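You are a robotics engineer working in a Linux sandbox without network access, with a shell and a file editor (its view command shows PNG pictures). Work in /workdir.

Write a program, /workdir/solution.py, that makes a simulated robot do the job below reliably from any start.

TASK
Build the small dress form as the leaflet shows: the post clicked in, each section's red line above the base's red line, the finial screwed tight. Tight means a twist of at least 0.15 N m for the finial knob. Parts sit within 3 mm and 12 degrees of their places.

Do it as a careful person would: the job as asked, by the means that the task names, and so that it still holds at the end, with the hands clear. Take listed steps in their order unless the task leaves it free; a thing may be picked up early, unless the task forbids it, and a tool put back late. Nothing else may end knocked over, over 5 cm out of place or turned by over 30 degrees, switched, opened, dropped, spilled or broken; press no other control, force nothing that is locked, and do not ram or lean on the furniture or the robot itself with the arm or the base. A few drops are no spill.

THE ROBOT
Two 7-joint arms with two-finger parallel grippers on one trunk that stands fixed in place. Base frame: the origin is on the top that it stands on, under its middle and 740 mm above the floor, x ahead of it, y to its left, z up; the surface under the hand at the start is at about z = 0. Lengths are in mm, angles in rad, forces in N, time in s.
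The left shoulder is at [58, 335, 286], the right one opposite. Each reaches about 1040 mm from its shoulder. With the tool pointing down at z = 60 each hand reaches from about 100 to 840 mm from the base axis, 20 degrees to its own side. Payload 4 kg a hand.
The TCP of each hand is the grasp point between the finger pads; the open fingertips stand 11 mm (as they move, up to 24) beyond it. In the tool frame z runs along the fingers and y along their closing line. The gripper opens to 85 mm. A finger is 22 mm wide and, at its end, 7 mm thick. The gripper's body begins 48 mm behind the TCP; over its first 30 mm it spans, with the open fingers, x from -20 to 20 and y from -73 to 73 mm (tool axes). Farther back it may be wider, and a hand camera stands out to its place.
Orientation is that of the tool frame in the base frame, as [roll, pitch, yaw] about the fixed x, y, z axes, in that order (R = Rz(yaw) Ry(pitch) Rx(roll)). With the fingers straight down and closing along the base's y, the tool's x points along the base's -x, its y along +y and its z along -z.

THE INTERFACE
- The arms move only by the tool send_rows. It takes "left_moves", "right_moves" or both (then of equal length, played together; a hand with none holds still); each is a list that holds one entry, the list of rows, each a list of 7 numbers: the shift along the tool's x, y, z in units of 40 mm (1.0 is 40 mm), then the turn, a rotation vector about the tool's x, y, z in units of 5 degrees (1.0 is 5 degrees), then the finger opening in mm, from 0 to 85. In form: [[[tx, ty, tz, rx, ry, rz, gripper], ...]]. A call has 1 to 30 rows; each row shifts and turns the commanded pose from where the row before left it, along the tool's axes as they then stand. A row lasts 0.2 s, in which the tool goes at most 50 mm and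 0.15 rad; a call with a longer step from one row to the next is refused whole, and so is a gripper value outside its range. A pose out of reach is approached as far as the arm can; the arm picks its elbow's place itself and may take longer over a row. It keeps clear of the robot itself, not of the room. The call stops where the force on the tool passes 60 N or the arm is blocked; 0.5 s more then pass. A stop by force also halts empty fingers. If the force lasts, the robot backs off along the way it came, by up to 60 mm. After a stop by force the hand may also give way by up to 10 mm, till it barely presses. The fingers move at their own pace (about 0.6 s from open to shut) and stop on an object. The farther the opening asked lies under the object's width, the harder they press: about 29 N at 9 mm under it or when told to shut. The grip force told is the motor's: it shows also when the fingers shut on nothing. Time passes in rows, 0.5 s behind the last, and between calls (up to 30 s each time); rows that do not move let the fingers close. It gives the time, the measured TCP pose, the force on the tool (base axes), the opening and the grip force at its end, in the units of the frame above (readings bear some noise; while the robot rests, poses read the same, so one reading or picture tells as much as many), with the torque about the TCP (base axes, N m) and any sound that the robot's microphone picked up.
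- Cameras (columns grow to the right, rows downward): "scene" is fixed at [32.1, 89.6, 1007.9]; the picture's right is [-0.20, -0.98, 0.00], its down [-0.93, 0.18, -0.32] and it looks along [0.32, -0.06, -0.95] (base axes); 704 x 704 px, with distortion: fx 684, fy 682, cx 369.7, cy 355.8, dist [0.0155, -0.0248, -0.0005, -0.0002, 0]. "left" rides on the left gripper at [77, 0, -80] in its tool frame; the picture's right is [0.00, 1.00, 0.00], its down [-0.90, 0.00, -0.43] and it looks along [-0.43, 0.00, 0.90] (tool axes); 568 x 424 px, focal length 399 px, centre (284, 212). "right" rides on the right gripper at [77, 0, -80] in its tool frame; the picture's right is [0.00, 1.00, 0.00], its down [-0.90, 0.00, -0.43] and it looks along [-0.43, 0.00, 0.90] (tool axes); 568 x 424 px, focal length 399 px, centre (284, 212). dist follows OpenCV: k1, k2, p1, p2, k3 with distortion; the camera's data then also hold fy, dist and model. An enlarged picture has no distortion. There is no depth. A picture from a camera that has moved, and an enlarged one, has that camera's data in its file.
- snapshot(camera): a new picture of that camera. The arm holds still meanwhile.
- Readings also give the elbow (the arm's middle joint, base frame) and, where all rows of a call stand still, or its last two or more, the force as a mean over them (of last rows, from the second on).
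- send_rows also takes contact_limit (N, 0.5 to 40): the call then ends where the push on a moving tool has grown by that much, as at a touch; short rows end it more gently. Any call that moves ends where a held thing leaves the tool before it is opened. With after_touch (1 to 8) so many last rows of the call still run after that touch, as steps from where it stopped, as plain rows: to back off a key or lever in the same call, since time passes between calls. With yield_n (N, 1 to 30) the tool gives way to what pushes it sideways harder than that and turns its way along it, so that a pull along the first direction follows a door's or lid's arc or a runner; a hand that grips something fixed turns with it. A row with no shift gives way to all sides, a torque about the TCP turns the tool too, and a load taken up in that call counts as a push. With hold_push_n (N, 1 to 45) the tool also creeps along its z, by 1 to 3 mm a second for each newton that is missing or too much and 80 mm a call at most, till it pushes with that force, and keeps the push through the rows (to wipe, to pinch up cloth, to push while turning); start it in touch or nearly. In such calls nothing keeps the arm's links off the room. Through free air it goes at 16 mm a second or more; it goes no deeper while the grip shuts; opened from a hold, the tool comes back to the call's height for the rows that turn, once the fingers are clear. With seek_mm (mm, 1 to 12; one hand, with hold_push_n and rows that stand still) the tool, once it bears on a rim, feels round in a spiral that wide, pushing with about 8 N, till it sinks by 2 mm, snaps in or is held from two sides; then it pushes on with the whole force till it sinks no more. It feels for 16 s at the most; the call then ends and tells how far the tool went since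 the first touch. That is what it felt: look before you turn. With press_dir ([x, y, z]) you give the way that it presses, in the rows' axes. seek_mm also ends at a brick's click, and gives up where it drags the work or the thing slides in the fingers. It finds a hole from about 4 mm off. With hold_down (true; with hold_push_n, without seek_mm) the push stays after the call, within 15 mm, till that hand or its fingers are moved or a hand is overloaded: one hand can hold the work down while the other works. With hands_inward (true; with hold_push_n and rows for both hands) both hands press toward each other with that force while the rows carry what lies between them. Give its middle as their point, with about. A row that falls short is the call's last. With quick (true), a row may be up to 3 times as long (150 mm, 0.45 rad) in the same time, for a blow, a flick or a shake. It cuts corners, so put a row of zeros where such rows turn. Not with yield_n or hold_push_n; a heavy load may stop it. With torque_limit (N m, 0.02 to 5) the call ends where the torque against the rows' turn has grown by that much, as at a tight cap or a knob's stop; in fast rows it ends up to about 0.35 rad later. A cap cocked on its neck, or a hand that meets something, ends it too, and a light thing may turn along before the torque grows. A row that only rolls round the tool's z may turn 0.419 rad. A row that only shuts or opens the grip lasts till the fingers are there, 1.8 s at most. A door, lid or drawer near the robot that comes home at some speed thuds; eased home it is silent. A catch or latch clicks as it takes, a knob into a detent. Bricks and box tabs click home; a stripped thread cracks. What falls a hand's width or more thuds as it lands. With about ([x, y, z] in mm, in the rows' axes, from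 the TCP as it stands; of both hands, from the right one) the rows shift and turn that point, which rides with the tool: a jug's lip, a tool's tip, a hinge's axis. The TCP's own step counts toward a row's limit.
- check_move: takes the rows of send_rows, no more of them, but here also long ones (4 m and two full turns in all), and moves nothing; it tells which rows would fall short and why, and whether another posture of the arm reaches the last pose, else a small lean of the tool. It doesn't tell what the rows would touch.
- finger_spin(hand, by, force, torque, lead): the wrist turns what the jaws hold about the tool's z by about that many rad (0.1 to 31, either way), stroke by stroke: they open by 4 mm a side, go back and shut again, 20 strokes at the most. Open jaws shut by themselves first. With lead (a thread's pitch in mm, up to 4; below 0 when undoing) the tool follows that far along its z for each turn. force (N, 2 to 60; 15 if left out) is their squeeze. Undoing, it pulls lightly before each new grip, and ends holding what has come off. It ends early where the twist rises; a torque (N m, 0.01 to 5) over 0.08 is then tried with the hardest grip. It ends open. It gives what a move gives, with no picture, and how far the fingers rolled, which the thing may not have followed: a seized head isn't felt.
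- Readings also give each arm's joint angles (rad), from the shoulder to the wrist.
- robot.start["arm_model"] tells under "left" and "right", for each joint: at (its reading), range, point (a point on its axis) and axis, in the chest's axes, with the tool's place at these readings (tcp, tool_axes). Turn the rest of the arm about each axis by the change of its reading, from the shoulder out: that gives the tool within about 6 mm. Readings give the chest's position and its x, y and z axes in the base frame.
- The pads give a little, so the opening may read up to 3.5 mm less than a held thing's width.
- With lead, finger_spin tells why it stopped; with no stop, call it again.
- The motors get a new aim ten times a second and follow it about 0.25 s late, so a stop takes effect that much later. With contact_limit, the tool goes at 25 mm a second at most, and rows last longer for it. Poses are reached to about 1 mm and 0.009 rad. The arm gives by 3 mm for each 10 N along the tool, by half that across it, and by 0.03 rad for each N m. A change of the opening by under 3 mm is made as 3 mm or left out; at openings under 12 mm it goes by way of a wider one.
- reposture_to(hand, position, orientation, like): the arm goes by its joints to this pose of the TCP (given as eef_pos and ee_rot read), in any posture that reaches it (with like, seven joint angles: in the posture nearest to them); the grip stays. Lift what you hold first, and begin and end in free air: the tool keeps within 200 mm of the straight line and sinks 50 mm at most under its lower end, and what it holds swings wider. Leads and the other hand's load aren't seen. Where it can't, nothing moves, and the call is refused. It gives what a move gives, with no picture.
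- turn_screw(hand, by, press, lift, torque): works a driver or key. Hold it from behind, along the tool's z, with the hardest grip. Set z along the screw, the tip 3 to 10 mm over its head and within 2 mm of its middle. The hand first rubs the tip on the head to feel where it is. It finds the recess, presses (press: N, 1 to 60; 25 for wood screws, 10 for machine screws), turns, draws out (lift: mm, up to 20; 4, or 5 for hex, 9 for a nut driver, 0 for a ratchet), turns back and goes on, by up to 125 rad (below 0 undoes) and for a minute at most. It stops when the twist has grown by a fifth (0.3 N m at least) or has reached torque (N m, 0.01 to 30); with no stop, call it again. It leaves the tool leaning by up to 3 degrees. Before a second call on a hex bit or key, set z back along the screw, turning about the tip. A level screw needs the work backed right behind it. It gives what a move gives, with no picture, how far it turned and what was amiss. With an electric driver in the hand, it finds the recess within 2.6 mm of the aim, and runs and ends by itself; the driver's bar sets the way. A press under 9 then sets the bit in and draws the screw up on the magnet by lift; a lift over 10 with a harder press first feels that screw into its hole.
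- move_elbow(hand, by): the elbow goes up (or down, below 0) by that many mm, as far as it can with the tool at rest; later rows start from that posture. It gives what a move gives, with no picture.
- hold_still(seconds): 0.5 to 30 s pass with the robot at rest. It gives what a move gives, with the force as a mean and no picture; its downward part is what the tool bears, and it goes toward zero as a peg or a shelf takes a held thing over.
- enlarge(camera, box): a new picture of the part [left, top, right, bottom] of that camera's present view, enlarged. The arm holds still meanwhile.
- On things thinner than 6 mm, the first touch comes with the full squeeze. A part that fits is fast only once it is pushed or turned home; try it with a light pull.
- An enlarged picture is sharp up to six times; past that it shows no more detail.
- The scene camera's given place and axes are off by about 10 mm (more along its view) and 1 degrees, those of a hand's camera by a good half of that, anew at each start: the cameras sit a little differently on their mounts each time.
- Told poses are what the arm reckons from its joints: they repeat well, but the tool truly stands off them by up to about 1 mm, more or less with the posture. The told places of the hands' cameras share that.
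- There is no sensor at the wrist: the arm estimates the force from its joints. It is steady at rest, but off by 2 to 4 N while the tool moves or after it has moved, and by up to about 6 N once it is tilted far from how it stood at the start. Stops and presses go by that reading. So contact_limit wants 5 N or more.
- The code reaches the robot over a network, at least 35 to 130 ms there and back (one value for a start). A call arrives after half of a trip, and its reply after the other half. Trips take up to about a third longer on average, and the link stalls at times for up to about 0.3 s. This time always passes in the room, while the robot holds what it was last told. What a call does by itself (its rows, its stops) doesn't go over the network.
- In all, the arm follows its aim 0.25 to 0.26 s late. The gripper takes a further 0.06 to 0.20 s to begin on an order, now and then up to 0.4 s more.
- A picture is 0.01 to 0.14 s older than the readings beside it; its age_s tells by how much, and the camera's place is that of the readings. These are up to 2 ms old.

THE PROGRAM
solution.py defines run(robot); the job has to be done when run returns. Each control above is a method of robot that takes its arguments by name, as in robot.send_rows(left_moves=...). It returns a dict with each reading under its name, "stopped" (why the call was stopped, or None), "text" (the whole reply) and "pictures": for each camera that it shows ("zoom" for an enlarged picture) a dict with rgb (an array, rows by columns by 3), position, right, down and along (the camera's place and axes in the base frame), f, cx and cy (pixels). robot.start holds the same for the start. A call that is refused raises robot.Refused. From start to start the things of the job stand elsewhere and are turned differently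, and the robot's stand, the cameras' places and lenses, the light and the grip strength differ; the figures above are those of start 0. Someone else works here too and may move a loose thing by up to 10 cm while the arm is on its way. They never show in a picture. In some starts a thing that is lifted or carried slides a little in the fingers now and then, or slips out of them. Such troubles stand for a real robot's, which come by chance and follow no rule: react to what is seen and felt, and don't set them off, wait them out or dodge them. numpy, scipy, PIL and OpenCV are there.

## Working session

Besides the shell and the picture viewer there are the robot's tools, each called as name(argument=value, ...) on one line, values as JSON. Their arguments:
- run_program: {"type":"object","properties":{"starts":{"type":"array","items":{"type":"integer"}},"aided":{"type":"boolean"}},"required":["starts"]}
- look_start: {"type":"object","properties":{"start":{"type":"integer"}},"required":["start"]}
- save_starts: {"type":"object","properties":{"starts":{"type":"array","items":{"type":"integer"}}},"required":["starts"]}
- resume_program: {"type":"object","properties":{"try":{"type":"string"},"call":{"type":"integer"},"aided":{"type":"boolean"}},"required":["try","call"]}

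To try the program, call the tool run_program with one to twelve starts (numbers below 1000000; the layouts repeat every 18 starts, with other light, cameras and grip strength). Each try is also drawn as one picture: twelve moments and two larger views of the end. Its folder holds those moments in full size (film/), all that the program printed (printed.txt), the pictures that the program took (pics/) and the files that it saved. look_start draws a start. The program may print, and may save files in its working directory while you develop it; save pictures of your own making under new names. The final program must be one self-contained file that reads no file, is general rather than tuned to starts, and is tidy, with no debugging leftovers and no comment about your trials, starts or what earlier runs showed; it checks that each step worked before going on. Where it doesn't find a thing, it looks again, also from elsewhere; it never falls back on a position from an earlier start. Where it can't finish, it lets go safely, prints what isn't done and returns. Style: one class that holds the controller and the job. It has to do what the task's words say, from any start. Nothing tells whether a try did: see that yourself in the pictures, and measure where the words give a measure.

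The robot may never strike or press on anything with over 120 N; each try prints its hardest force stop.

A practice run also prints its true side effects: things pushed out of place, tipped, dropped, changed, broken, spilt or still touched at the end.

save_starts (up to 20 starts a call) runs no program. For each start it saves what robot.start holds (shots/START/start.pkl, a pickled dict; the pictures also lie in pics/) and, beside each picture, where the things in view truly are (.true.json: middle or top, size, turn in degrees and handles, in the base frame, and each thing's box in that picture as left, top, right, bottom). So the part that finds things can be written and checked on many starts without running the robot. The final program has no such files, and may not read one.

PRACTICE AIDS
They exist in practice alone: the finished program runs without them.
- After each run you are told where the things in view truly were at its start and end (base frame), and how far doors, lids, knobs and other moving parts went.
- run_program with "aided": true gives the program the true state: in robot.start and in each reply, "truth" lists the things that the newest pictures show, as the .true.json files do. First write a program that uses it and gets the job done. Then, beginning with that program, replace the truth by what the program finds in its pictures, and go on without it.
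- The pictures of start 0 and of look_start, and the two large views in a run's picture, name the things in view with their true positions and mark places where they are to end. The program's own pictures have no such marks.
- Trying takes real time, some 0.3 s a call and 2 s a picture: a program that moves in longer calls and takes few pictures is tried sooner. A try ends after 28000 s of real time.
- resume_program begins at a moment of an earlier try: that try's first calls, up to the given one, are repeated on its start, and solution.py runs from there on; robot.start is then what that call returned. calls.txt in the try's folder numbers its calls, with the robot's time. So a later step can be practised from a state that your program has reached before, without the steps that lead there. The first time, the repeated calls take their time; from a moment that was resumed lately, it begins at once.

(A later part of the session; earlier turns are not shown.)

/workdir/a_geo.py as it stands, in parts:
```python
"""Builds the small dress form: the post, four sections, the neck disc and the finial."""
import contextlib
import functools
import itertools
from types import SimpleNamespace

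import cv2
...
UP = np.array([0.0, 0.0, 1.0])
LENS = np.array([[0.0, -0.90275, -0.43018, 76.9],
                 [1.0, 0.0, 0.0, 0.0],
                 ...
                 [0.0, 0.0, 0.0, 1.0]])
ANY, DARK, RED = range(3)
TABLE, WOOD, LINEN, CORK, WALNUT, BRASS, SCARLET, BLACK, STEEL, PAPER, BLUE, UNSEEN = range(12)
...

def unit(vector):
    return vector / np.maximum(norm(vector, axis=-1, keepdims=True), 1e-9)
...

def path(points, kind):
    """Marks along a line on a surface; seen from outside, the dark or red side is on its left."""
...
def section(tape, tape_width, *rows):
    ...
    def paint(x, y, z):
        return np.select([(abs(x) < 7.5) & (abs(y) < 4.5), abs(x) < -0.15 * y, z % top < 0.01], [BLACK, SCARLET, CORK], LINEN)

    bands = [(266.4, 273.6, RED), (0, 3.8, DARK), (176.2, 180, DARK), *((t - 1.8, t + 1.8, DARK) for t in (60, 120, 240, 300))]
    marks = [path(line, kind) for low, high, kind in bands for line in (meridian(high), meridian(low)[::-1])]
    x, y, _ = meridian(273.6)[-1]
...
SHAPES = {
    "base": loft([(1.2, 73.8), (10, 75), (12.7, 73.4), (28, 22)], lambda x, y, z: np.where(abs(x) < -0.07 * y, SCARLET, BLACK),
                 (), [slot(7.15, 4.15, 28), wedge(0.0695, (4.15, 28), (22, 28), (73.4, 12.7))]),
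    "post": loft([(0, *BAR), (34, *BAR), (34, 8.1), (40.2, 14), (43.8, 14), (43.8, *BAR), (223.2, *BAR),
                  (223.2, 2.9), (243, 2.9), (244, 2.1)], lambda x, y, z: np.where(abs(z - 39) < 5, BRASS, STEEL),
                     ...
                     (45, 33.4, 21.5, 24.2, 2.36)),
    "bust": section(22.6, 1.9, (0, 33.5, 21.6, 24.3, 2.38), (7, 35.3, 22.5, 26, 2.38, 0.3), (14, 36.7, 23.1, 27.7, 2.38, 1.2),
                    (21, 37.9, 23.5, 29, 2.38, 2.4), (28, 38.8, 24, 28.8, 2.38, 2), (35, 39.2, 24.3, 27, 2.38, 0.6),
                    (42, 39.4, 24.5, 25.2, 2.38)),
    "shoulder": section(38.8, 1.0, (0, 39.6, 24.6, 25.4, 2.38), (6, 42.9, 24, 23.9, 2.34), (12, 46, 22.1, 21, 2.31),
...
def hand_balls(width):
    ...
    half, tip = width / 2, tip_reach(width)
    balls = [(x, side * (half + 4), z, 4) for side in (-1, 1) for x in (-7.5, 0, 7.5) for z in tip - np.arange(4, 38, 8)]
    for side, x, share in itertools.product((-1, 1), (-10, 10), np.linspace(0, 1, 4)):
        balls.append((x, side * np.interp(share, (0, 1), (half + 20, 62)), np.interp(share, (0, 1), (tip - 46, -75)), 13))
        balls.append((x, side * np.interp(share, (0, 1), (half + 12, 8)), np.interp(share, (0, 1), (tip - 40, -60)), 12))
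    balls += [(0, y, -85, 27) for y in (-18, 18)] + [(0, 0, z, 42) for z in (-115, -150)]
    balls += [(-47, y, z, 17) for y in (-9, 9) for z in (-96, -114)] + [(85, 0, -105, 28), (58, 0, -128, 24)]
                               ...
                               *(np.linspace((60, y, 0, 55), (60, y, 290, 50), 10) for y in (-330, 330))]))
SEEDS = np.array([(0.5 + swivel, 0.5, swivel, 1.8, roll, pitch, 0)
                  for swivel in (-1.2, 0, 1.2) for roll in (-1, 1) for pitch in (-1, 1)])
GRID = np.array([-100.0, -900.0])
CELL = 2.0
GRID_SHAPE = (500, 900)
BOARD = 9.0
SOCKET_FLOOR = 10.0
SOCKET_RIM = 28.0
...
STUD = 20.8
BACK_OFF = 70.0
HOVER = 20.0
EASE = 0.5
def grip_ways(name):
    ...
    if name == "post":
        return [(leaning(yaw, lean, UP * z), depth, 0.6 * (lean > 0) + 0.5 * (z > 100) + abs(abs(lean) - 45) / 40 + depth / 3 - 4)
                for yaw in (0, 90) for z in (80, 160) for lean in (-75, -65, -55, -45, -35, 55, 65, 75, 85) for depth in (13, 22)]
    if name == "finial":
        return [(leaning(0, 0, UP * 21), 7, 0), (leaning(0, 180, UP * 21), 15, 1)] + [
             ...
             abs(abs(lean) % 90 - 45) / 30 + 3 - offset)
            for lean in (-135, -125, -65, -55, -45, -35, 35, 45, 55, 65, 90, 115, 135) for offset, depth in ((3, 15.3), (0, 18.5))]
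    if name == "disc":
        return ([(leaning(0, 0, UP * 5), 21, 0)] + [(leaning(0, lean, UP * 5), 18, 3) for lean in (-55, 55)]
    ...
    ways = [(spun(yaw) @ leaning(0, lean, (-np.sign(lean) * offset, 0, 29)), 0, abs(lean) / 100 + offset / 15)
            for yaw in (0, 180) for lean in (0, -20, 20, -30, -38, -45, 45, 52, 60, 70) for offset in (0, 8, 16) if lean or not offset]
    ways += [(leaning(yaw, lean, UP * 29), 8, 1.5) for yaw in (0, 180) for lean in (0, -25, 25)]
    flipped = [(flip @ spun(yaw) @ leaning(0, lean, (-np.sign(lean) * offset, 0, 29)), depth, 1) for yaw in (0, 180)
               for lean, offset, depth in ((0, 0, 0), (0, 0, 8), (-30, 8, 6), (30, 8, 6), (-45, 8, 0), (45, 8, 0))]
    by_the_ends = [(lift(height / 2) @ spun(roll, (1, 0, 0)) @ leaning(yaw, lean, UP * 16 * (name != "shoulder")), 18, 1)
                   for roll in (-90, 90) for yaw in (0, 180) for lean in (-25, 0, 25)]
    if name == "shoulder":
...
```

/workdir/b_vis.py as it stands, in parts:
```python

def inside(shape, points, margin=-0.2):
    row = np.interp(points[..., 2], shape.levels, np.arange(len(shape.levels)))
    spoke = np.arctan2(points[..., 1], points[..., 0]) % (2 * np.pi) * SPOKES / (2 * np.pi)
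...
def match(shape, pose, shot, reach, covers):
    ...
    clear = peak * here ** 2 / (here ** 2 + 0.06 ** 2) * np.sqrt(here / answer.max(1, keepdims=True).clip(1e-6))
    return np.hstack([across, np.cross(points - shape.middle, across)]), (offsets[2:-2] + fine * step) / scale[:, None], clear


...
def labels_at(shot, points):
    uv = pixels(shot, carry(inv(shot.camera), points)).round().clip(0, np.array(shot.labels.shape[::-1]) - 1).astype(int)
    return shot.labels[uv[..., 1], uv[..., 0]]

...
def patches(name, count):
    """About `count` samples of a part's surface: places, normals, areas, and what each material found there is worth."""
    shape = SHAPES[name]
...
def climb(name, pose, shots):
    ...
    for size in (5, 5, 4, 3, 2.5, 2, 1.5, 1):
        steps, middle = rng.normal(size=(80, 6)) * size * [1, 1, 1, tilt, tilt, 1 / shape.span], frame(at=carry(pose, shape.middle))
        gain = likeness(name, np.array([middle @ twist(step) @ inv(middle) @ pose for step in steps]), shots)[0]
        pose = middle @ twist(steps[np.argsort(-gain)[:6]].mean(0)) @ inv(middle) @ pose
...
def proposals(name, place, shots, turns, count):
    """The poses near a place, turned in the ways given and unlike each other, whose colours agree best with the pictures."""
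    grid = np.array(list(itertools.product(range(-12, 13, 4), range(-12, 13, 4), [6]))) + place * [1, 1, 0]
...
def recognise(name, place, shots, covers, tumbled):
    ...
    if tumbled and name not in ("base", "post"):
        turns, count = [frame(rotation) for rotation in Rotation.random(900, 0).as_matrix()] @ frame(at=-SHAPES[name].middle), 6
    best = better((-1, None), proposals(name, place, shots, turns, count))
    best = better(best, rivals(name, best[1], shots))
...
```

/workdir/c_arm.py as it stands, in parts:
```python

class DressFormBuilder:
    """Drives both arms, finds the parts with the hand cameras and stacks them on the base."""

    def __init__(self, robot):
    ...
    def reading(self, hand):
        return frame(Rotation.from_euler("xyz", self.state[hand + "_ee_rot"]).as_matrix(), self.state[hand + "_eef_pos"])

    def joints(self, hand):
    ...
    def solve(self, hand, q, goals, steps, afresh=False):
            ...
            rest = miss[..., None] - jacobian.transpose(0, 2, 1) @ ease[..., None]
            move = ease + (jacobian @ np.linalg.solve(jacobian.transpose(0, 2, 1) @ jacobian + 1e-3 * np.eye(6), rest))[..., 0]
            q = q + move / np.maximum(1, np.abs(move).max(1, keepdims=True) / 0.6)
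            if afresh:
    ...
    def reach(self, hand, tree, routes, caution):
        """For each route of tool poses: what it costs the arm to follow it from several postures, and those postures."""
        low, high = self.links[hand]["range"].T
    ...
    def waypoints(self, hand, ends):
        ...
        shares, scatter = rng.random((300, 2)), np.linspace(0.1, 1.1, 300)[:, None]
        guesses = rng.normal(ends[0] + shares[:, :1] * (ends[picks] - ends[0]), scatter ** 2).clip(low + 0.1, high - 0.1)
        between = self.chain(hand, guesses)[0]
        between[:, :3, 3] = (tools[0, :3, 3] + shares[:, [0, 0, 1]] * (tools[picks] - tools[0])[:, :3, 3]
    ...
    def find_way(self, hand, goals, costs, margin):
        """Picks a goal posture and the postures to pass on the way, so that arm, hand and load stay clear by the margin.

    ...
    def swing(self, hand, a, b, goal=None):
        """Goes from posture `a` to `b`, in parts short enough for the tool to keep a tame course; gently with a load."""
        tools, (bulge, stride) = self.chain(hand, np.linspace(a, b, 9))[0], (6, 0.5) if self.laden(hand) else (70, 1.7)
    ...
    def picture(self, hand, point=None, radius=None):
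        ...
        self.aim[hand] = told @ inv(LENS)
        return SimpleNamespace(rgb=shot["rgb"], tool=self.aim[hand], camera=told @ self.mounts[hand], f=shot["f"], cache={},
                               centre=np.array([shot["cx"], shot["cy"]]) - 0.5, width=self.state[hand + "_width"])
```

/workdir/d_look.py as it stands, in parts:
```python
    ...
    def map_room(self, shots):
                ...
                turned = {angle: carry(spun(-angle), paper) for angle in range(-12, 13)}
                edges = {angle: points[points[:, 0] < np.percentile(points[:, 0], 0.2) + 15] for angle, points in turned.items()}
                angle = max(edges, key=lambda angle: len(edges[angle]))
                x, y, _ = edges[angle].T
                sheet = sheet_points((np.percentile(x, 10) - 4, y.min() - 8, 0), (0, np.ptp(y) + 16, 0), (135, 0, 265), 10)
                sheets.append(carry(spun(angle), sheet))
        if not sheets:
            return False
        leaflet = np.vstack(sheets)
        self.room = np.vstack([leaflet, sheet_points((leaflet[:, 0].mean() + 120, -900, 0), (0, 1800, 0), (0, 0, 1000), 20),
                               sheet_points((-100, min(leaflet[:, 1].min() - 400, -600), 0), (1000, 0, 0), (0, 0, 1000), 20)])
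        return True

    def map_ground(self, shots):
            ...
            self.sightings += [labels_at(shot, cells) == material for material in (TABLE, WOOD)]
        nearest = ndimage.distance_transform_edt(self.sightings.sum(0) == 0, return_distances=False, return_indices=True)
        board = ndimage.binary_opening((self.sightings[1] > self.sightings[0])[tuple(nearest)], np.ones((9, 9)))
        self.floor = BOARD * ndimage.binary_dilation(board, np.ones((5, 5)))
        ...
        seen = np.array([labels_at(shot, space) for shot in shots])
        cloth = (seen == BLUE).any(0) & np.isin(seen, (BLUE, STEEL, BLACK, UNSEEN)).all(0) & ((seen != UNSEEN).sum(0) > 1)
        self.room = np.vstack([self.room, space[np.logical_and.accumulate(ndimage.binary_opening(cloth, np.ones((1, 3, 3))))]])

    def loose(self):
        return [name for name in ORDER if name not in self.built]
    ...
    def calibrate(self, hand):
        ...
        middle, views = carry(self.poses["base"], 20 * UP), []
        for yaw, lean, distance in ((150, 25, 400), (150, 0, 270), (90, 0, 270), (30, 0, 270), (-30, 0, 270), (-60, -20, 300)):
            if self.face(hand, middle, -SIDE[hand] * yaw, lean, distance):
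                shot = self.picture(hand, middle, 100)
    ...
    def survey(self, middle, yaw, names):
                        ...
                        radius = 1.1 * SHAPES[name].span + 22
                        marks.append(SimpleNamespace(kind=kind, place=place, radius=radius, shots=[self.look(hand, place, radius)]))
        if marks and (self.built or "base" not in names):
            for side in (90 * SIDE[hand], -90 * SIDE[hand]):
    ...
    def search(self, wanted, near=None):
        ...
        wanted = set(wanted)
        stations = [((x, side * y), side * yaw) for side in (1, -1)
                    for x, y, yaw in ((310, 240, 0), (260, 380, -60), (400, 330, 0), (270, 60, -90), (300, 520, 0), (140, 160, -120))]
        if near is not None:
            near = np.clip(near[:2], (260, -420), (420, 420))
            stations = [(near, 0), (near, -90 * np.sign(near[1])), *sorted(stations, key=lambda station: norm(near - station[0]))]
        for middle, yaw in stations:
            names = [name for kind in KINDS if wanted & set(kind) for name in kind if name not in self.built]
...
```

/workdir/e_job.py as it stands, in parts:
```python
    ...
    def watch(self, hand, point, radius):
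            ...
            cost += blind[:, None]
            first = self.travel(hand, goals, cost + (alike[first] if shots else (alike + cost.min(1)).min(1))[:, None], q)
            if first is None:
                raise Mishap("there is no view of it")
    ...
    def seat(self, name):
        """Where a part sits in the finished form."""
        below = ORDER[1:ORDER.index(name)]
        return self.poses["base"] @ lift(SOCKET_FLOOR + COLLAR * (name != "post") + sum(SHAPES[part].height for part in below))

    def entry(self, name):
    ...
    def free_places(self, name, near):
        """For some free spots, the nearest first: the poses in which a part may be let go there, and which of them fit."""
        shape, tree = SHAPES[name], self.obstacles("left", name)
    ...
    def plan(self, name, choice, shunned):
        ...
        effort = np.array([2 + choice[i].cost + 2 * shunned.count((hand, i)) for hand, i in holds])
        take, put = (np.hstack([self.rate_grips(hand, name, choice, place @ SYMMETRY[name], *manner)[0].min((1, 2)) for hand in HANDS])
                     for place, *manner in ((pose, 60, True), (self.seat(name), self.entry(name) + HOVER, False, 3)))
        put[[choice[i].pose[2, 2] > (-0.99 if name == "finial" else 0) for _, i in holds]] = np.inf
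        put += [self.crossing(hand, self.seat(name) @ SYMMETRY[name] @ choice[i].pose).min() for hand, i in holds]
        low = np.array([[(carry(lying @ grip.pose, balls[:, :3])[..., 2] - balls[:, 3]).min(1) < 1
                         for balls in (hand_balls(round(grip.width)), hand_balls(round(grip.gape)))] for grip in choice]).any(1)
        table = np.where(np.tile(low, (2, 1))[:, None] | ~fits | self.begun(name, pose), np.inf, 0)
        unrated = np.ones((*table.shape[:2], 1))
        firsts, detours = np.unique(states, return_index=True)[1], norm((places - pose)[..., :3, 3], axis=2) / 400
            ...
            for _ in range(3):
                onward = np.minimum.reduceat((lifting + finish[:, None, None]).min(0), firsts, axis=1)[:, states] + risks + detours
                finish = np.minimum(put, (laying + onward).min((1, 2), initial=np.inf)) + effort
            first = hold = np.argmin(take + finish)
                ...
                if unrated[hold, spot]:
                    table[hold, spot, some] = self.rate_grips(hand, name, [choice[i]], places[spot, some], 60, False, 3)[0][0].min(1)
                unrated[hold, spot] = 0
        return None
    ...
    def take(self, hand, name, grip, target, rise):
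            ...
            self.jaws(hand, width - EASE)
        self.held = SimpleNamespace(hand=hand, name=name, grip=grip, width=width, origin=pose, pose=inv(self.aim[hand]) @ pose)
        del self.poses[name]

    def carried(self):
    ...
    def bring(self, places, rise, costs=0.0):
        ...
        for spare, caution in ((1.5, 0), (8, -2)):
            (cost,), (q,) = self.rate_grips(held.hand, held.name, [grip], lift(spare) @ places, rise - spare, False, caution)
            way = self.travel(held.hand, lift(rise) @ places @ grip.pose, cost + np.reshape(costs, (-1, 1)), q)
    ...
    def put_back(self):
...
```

```bash
cd /workdir; mkdir -p bak50; cp a_geo.py b_vis.py c_arm.py d_look.py e_job.py bak50/; cat > ed10.py <<'EOF'
from sub import sub
A,B,C,D,E='a_geo.py','b_vis.py','c_arm.py','d_look.py','e_job.py'
sub(A,'''"""Builds the small dress form: the post, four sections, the neck disc and the finial."""''',
'''"""Builds the small dress form: the post, four sections, the neck disc and the finial.

The parts are found by fitting models of their shapes to the hand cameras' pictures. One hand carries a part, by way of
the table where it needs a new grip, while the other hand's camera lines it up with the post. Poses are 4 x 4 matrices
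in the base frame, in mm; a part's own frame stands on its foot, with z up the post and the red line toward -y.
"""''')
sub(A,'''LENS = np.array(''','''# A hand's camera in its tool frame.
LENS = np.array(''')
sub(A,'''ANY, DARK, RED = range(3)''','''# Kinds of edge, and materials.
ANY, DARK, RED = range(3)''')
sub(A,'''def unit(vector):''','''# Geometry

def unit(vector):''')
sub(A,'''def path(points, kind):''','''# Models of the parts, the hand and the robot's stand

def path(points, kind):''')
sub(A,'''        return np.select([(abs(x) < 7.5) & (abs(y) < 4.5), abs(x) < -0.15 * y, z % top < 0.01], [BLACK, SCARLET, CORK], LINEN)
''','''        areas = [(abs(x) < 7.5) & (abs(y) < 4.5), abs(x) < -0.15 * y, z % top < 0.01]
        return np.select(areas, [BLACK, SCARLET, CORK], LINEN)
''')
sub(A,'''    bands = [(266.4, 273.6, RED), (0, 3.8, DARK), (176.2, 180, DARK), *((t - 1.8, t + 1.8, DARK) for t in (60, 120, 240, 300))]
''','''    bands = [(266.4, 273.6, RED), (0, 3.8, DARK), (176.2, 180, DARK)]
    bands += [(seam - 1.8, seam + 1.8, DARK) for seam in (60, 120, 240, 300)]
''')
sub(A,'''(28, 22)], lambda x, y, z: np.where(abs(x) < -0.07 * y, SCARLET, BLACK),
''','''(28, 22)],
                 lambda x, y, z: np.where(abs(x) < -0.07 * y, SCARLET, BLACK),
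''')
sub(A,'''(7, 35.3, 22.5, 26, 2.38, 0.3), (14, 36.7, 23.1, 27.7, 2.38, 1.2),
                    (21, 37.9, 23.5, 29, 2.38, 2.4), (28, 38.8, 24, 28.8, 2.38, 2), (35, 39.2, 24.3, 27, 2.38, 0.6),
                    (42, 39.4, 24.5, 25.2, 2.38)),''','''(7, 35.3, 22.5, 26, 2.38, 0.3),
                    (14, 36.7, 23.1, 27.7, 2.38, 1.2), (21, 37.9, 23.5, 29, 2.38, 2.4), (28, 38.8, 24, 28.8, 2.38, 2),
                    (35, 39.2, 24.3, 27, 2.38, 0.6), (42, 39.4, 24.5, 25.2, 2.38)),''')
sub(A,'''    balls = [(x, side * (half + 4), z, 4) for side in (-1, 1) for x in (-7.5, 0, 7.5) for z in tip - np.arange(4, 38, 8)]
''','''    balls = [(x, side * (half + 4), tip - z, 4) for side in (-1, 1) for x in (-7.5, 0, 7.5) for z in range(4, 38, 8)]
''')
sub(A,'''        balls.append((x, side * np.interp(share, (0, 1), (half + 20, 62)), np.interp(share, (0, 1), (tip - 46, -75)), 13))
        balls.append((x, side * np.interp(share, (0, 1), (half + 12, 8)), np.interp(share, (0, 1), (tip - 40, -60)), 12))
''','''        for ys, zs, radius in (((half + 20, 62), (tip - 46, -75), 13), ((half + 12, 8), (tip - 40, -60), 12)):
            balls.append((x, side * np.interp(share, (0, 1), ys), np.interp(share, (0, 1), zs), radius))
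''')
sub(A,'''SEEDS = np.array(''','''# Postures from which to start solving for an arm's joints.
SEEDS = np.array(''')
sub(A,'''GRID = np.array([-100.0, -900.0])''','''# The map of the table: its corner, the size of a cell and the number of cells.
GRID = np.array([-100.0, -900.0])''')
sub(A,'''BOARD = 9.0
''','''# Heights: a parts board, the floor and rim of the base's socket, the post's collar and its stud.
BOARD = 9.0
''')
sub(A,'''BACK_OFF = 70.0
''','''# How far a hand stands off a grip, a part hovers over the form, and the jaws ease off foam.
BACK_OFF = 70.0
''')
sub(A,'''        return [(leaning(yaw, lean, UP * z), depth, 0.6 * (lean > 0) + 0.5 * (z > 100) + abs(abs(lean) - 45) / 40 + depth / 3 - 4)
                for yaw in (0, 90) for z in (80, 160) for lean in (-75, -65, -55, -45, -35, 55, 65, 75, 85) for depth in (13, 22)]
''','''        leans = (-75, -65, -55, -45, -35, 55, 65, 75, 85)
        return [(leaning(yaw, lean, UP * z), depth,
                 0.6 * (lean > 0) + 0.5 * (z > 100) + abs(abs(lean) - 45) / 40 + depth / 3 - 4)
                for yaw in (0, 90) for z in (80, 160) for lean in leans for depth in (13, 22)]
''')
sub(A,''' 90, 115, 135) for offset, depth in''',''' 90, 115, 135)
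            for offset, depth in''')
sub(A,''' 52, 60, 70) for offset in (0, 8, 16)''',''' 52, 60, 70)
            for offset in (0, 8, 16)''')
sub(A,'''    by_the_ends = [(lift(height / 2) @ spun(roll, (1, 0, 0)) @ leaning(yaw, lean, UP * 16 * (name != "shoulder")), 18, 1)
''','''    flank = UP * 16 * (name != "shoulder")
    by_the_ends = [(lift(height / 2) @ spun(roll, (1, 0, 0)) @ leaning(yaw, lean, flank), 18, 1)
''')
sub(B,'''
def inside(shape''','''

# Finding the parts in pictures

def inside(shape''')
sub(B,'''    return np.hstack([across, np.cross(points - shape.middle, across)]), (offsets[2:-2] + fine * step) / scale[:, None], clear
''','''    jacobian = np.hstack([across, np.cross(points - shape.middle, across)])
    return jacobian, (offsets[2:-2] + fine * step) / scale[:, None], clear
''')
sub(B,'''    uv = pixels(shot, carry(inv(shot.camera), points)).round().clip(0, np.array(shot.labels.shape[::-1]) - 1).astype(int)
''','''    last = np.array(shot.labels.shape[::-1]) - 1
    uv = pixels(shot, carry(inv(shot.camera), points)).round().clip(0, last).astype(int)
''')
sub(B,'''places, normals, areas, and what each material found there is worth''','''places, normals, and what each material found there is worth''')
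sub(B,'''        steps, middle = rng.normal(size=(80, 6)) * size * [1, 1, 1, tilt, tilt, 1 / shape.span], frame(at=carry(pose, shape.middle))
''','''        steps = rng.normal(size=(80, 6)) * size * [1, 1, 1, tilt, tilt, 1 / shape.span]
        middle = frame(at=carry(pose, shape.middle))
''')
sub(B,'''The poses near a place, turned in the ways given and unlike each other, whose colours agree best with the pictures.''',
'''Poses near a place, turned in the ways given and unlike each other, whose colours agree with the pictures.''')
sub(B,'''        turns, count = [frame(rotation) for rotation in Rotation.random(900, 0).as_matrix()] @ frame(at=-SHAPES[name].middle), 6
''','''        turns = [frame(rotation) for rotation in Rotation.random(900, 0).as_matrix()] @ frame(at=-SHAPES[name].middle)
        count = 6
''')
sub(C,'''
class DressFormBuilder:''','''

class DressFormBuilder:''')
sub(C,'''        return frame(Rotation.from_euler("xyz", self.state[hand + "_ee_rot"]).as_matrix(), self.state[hand + "_eef_pos"])
''','''        rotation = Rotation.from_euler("xyz", self.state[hand + "_ee_rot"]).as_matrix()
        return frame(rotation, self.state[hand + "_eef_pos"])
''')
sub(C,'''            move = ease + (jacobian @ np.linalg.solve(jacobian.transpose(0, 2, 1) @ jacobian + 1e-3 * np.eye(6), rest))[..., 0]
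''','''            damped = jacobian.transpose(0, 2, 1) @ jacobian + 1e-3 * np.eye(6)
            move = ease + (jacobian @ np.linalg.solve(damped, rest))[..., 0]
''')
sub(C,'''what it costs the arm to follow it from several postures, and those postures.''','''what it costs to follow it from several postures, and those postures.''')
sub(C,'''        guesses = rng.normal(ends[0] + shares[:, :1] * (ends[picks] - ends[0]), scatter ** 2).clip(low + 0.1, high - 0.1)
''','''        guesses = ends[0] + shares[:, :1] * (ends[picks] - ends[0])
        guesses = rng.normal(guesses, scatter ** 2).clip(low + 0.1, high - 0.1)
''')
sub(C,'''Picks a goal posture and the postures to pass on the way, so that arm, hand and load stay clear by the margin.''','''Picks a goal posture and those to pass on the way, so that arm, hand and load stay clear by the margin.''')
sub(C,'''in parts short enough for the tool to keep a tame course; gently with a load.''','''in parts so short that the tool keeps a tame course; gently with a load.''')
sub(C,'''        return SimpleNamespace(rgb=shot["rgb"], tool=self.aim[hand], camera=told @ self.mounts[hand], f=shot["f"], cache={},
                               centre=np.array([shot["cx"], shot["cy"]]) - 0.5, width=self.state[hand + "_width"])''','''        return SimpleNamespace(rgb=shot["rgb"], f=shot["f"], centre=np.array([shot["cx"], shot["cy"]]) - 0.5, cache={},
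                               camera=told @ self.mounts[hand], tool=self.aim[hand], width=self.state[hand + "_width"])''')
sub(D,'''                edges = {angle: points[points[:, 0] < np.percentile(points[:, 0], 0.2) + 15] for angle, points in turned.items()}
''','''                edges = {angle: points[points[:, 0] < np.percentile(points[:, 0], 0.2) + 15]
                         for angle, points in turned.items()}
''')
sub(D,'''                sheet = sheet_points((np.percentile(x, 10) - 4, y.min() - 8, 0), (0, np.ptp(y) + 16, 0), (135, 0, 265), 10)
                sheets.append(carry(spun(angle), sheet))
''','''                corner = (np.percentile(x, 10) - 4, y.min() - 8, 0)
                sheets.append(carry(spun(angle), sheet_points(corner, (0, np.ptp(y) + 16, 0), (135, 0, 265), 10)))
''')
sub(D,'''        self.room = np.vstack([leaflet, sheet_points((leaflet[:, 0].mean() + 120, -900, 0), (0, 1800, 0), (0, 0, 1000), 20),
                               sheet_points((-100, min(leaflet[:, 1].min() - 400, -600), 0), (1000, 0, 0), (0, 0, 1000), 20)])
''','''        far_wall = sheet_points((leaflet[:, 0].mean() + 120, -900, 0), (0, 1800, 0), (0, 0, 1000), 20)
        side_wall = sheet_points((-100, min(leaflet[:, 1].min() - 400, -600), 0), (1000, 0, 0), (0, 0, 1000), 20)
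        self.room = np.vstack([leaflet, far_wall, side_wall])
''')
sub(D,'''        nearest = ndimage.distance_transform_edt(self.sightings.sum(0) == 0, return_distances=False, return_indices=True)
''','''        unknown = self.sightings.sum(0) == 0
        nearest = ndimage.distance_transform_edt(unknown, return_distances=False, return_indices=True)
''')
sub(D,'''        cloth = (seen == BLUE).any(0) & np.isin(seen, (BLUE, STEEL, BLACK, UNSEEN)).all(0) & ((seen != UNSEEN).sum(0) > 1)
        self.room = np.vstack([self.room, space[np.logical_and.accumulate(ndimage.binary_opening(cloth, np.ones((1, 3, 3))))]])
''','''        cloth = (seen == BLUE).any(0) & np.isin(seen, (BLUE, STEEL, BLACK, UNSEEN)).all(0)
        cloth = ndimage.binary_opening(cloth & ((seen != UNSEEN).sum(0) > 1), np.ones((1, 3, 3)))
        self.room = np.vstack([self.room, space[np.logical_and.accumulate(cloth)]])
''')
sub(D,'''        for yaw, lean, distance in ((150, 25, 400), (150, 0, 270), (90, 0, 270), (30, 0, 270), (-30, 0, 270), (-60, -20, 300)):
''','''        for yaw, lean, distance in ((150, 25, 400), *((yaw, 0, 270) for yaw in (150, 90, 30, -30)), (-60, -20, 300)):
''')
sub(D,'''                        marks.append(SimpleNamespace(kind=kind, place=place, radius=radius, shots=[self.look(hand, place, radius)]))
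''','''                        shots = [self.look(hand, place, radius)]
                        marks.append(SimpleNamespace(kind=kind, place=place, radius=radius, shots=shots))
''')
sub(D,'''        stations = [((x, side * y), side * yaw) for side in (1, -1)
                    for x, y, yaw in ((310, 240, 0), (260, 380, -60), (400, 330, 0), (270, 60, -90), (300, 520, 0), (140, 160, -120))]
''','''        half = ((310, 240, 0), (260, 380, -60), (400, 330, 0), (270, 60, -90), (300, 520, 0), (140, 160, -120))
        stations = [((x, side * y), side * yaw) for side in (1, -1) for x, y, yaw in half]
''')
sub(D,'''            stations = [(near, 0), (near, -90 * np.sign(near[1])), *sorted(stations, key=lambda station: norm(near - station[0]))]
''','''            stations.sort(key=lambda station: norm(near - station[0]))
            stations = [(near, 0), (near, -90 * np.sign(near[1])), *stations]
''')
sub(E,'''            first = self.travel(hand, goals, cost + (alike[first] if shots else (alike + cost.min(1)).min(1))[:, None], q)
''','''            pairing = alike[first] if shots else (alike + cost.min(1)).min(1)
            first = self.travel(hand, goals, cost + pairing[:, None], q)
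''')
sub(E,'''        below = ORDER[1:ORDER.index(name)]
        return self.poses["base"] @ lift(SOCKET_FLOOR + COLLAR * (name != "post") + sum(SHAPES[part].height for part in below))
''','''        stack = sum(SHAPES[part].height for part in ORDER[1:ORDER.index(name)])
        return self.poses["base"] @ lift(SOCKET_FLOOR + COLLAR * (name != "post") + stack)
''')
sub(E,'''For some free spots, the nearest first: the poses in which a part may be let go there, and which of them fit.''','''For some free spots, the nearest first: the poses in which a part may be let go there, and which fit.''')
sub(E,'''        take, put = (np.hstack([self.rate_grips(hand, name, choice, place @ SYMMETRY[name], *manner)[0].min((1, 2)) for hand in HANDS])
''','''        take, put = (np.hstack([self.rate_grips(hand, name, choice, place @ SYMMETRY[name], *manner)[0].min((1, 2))
                                for hand in HANDS])
''')
sub(E,'''                         for balls in (hand_balls(round(grip.width)), hand_balls(round(grip.gape)))] for grip in choice]).any(1)
''','''                         for balls in (hand_balls(round(grip.width)), hand_balls(round(grip.gape)))]
                        for grip in choice]).any(1)
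''')
sub(E,'''                onward = np.minimum.reduceat((lifting + finish[:, None, None]).min(0), firsts, axis=1)[:, states] + risks + detours
''','''                by_state = np.minimum.reduceat((lifting + finish[:, None, None]).min(0), firsts, axis=1)
                onward = by_state[:, states] + risks + detours
''')
sub(E,'''                    table[hold, spot, some] = self.rate_grips(hand, name, [choice[i]], places[spot, some], 60, False, 3)[0][0].min(1)
''','''                    (cost,), _ = self.rate_grips(hand, name, [choice[i]], places[spot, some], 60, False, 3)
                    table[hold, spot, some] = cost.min(1)
''')
sub(E,'''        self.held = SimpleNamespace(hand=hand, name=name, grip=grip, width=width, origin=pose, pose=inv(self.aim[hand]) @ pose)
''','''        self.held = SimpleNamespace(hand=hand, name=name, grip=grip, width=width, origin=pose,
                                    pose=inv(self.aim[hand]) @ pose)
''')
sub(E,'''            (cost,), (q,) = self.rate_grips(held.hand, held.name, [grip], lift(spare) @ places, rise - spare, False, caution)
''','''            raised = lift(spare) @ places
            (cost,), (q,) = self.rate_grips(held.hand, held.name, [grip], raised, rise - spare, False, caution)
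''')
sub(E,'''        costs = np.hstack([np.inf if self.begun(held.name, held.origin) else 0, (2 * fits + layings(held.name)[2])[fits]])
''','''        back = np.inf if self.begun(held.name, held.origin) else 0
        costs = np.hstack([back, (2 * fits + layings(held.name)[2])[fits]])
''')
sub(E,'''            cost = (norm(ends[1][:2, 3] - (340, 0)) / 40 - np.minimum(self.hand_gap(tree, np.array(ends), part_balls(name)), 80).sum() / 10
                    + 3 * self.chance.random())
''','''            room = np.minimum(self.hand_gap(tree, np.array(ends), part_balls(name)), 80).sum()
            cost = norm(ends[1][:2, 3] - (340, 0)) / 40 - room / 10 + 3 * self.chance.random()
''')
sub(E,'''Feels round for the way in; tells whether the part is still in line, as a small one may swing in the fingers.''','''Feels round for the way in; tells whether the part is still in line, as a small one may swing in the grip.''')
sub(E,'''        found, score = fit(anchor, pose, shots, (4, 4, 1, 0.05, 0.05, 0.3), (8, 5, 3, 2, 1.5, 1, 1), self.covers(anchor))
''','''        slack = (4, 4, 1, 0.05, 0.05, 0.3)
        found, score = fit(anchor, pose, shots, slack, (8, 5, 3, 2, 1.5, 1, 1), self.covers(anchor))
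''')
EOF
python3 ed10.py; awk 'length>120{print FILENAME":"FNR": "$0}' a_geo.py b_vis.py c_arm.py d_look.py e_job.py
cat > z_run.py <<'EOF'


def run(robot):
    DressFormBuilder(robot).build()
EOF
cat a_geo.py b_vis.py c_arm.py d_look.py e_job.py z_run.py > v/final.py; python3 lint.py v/final.py
python3 - <<'EOF'
import numpy as np, re
def load(d):
    g={}; exec(''.join(open(f'/workdir/{d}/{f}').read() for f in ('a_geo.py','b_vis.py','c_arm.py','d_look.py','e_job.py')),g); return g
a,b=load('bak50'),load('.')
for n in a['SHAPES']:
    for k,v in vars(a['SHAPES'][n]).items(): assert np.allclose(v,getattr(b['SHAPES'][n],k)),(n,k)
for w in (0,14,50,85): assert np.allclose(a['hand_balls'](w),b['hand_balls'](w))
for n in a['ORDER']:
    x,y=a['grips'](n,18),b['grips'](n,18); assert len(x)==len(y) and all(np.allclose(p.pose,q.pose) and p.cost==q.cost for p,q in zip(x,y))
print('same')
s=open('/workdir/v/final.py').read()
print([m.start() and s[:m.start()].count('\n') for m in re.finditer(r'[^\n]\n\n(def |class |@|# [A-Z][^\n]*\n\ndef)',s)], len(re.findall(r'\n\n\n\n',s)))
EOF
grep -n "^    def \|^def " v/final.py | while IFS=: read n rest; do sed -n "$((n+1))p" v/final.py | grep -q '"""' || echo -n "$(echo $rest | sed 's/def //; s/(.*//') "; done
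```

```text
unused method __init__
unused run
1691 lines; widths Counter({110: 135, 100: 104, 120: 10})
same
[50, 108, 335] 1
unit turn frame spun lift twist untwist carry tip_reach slot bore thinned around meridian paint part_balls ball_points sheet_points inside pixels hues labels_at settle better __init__ reading joints arm_points send rest jaws laden load_balls rate_poses go_to_any park loose close_up carried watch_foot spin at_form done run 
```

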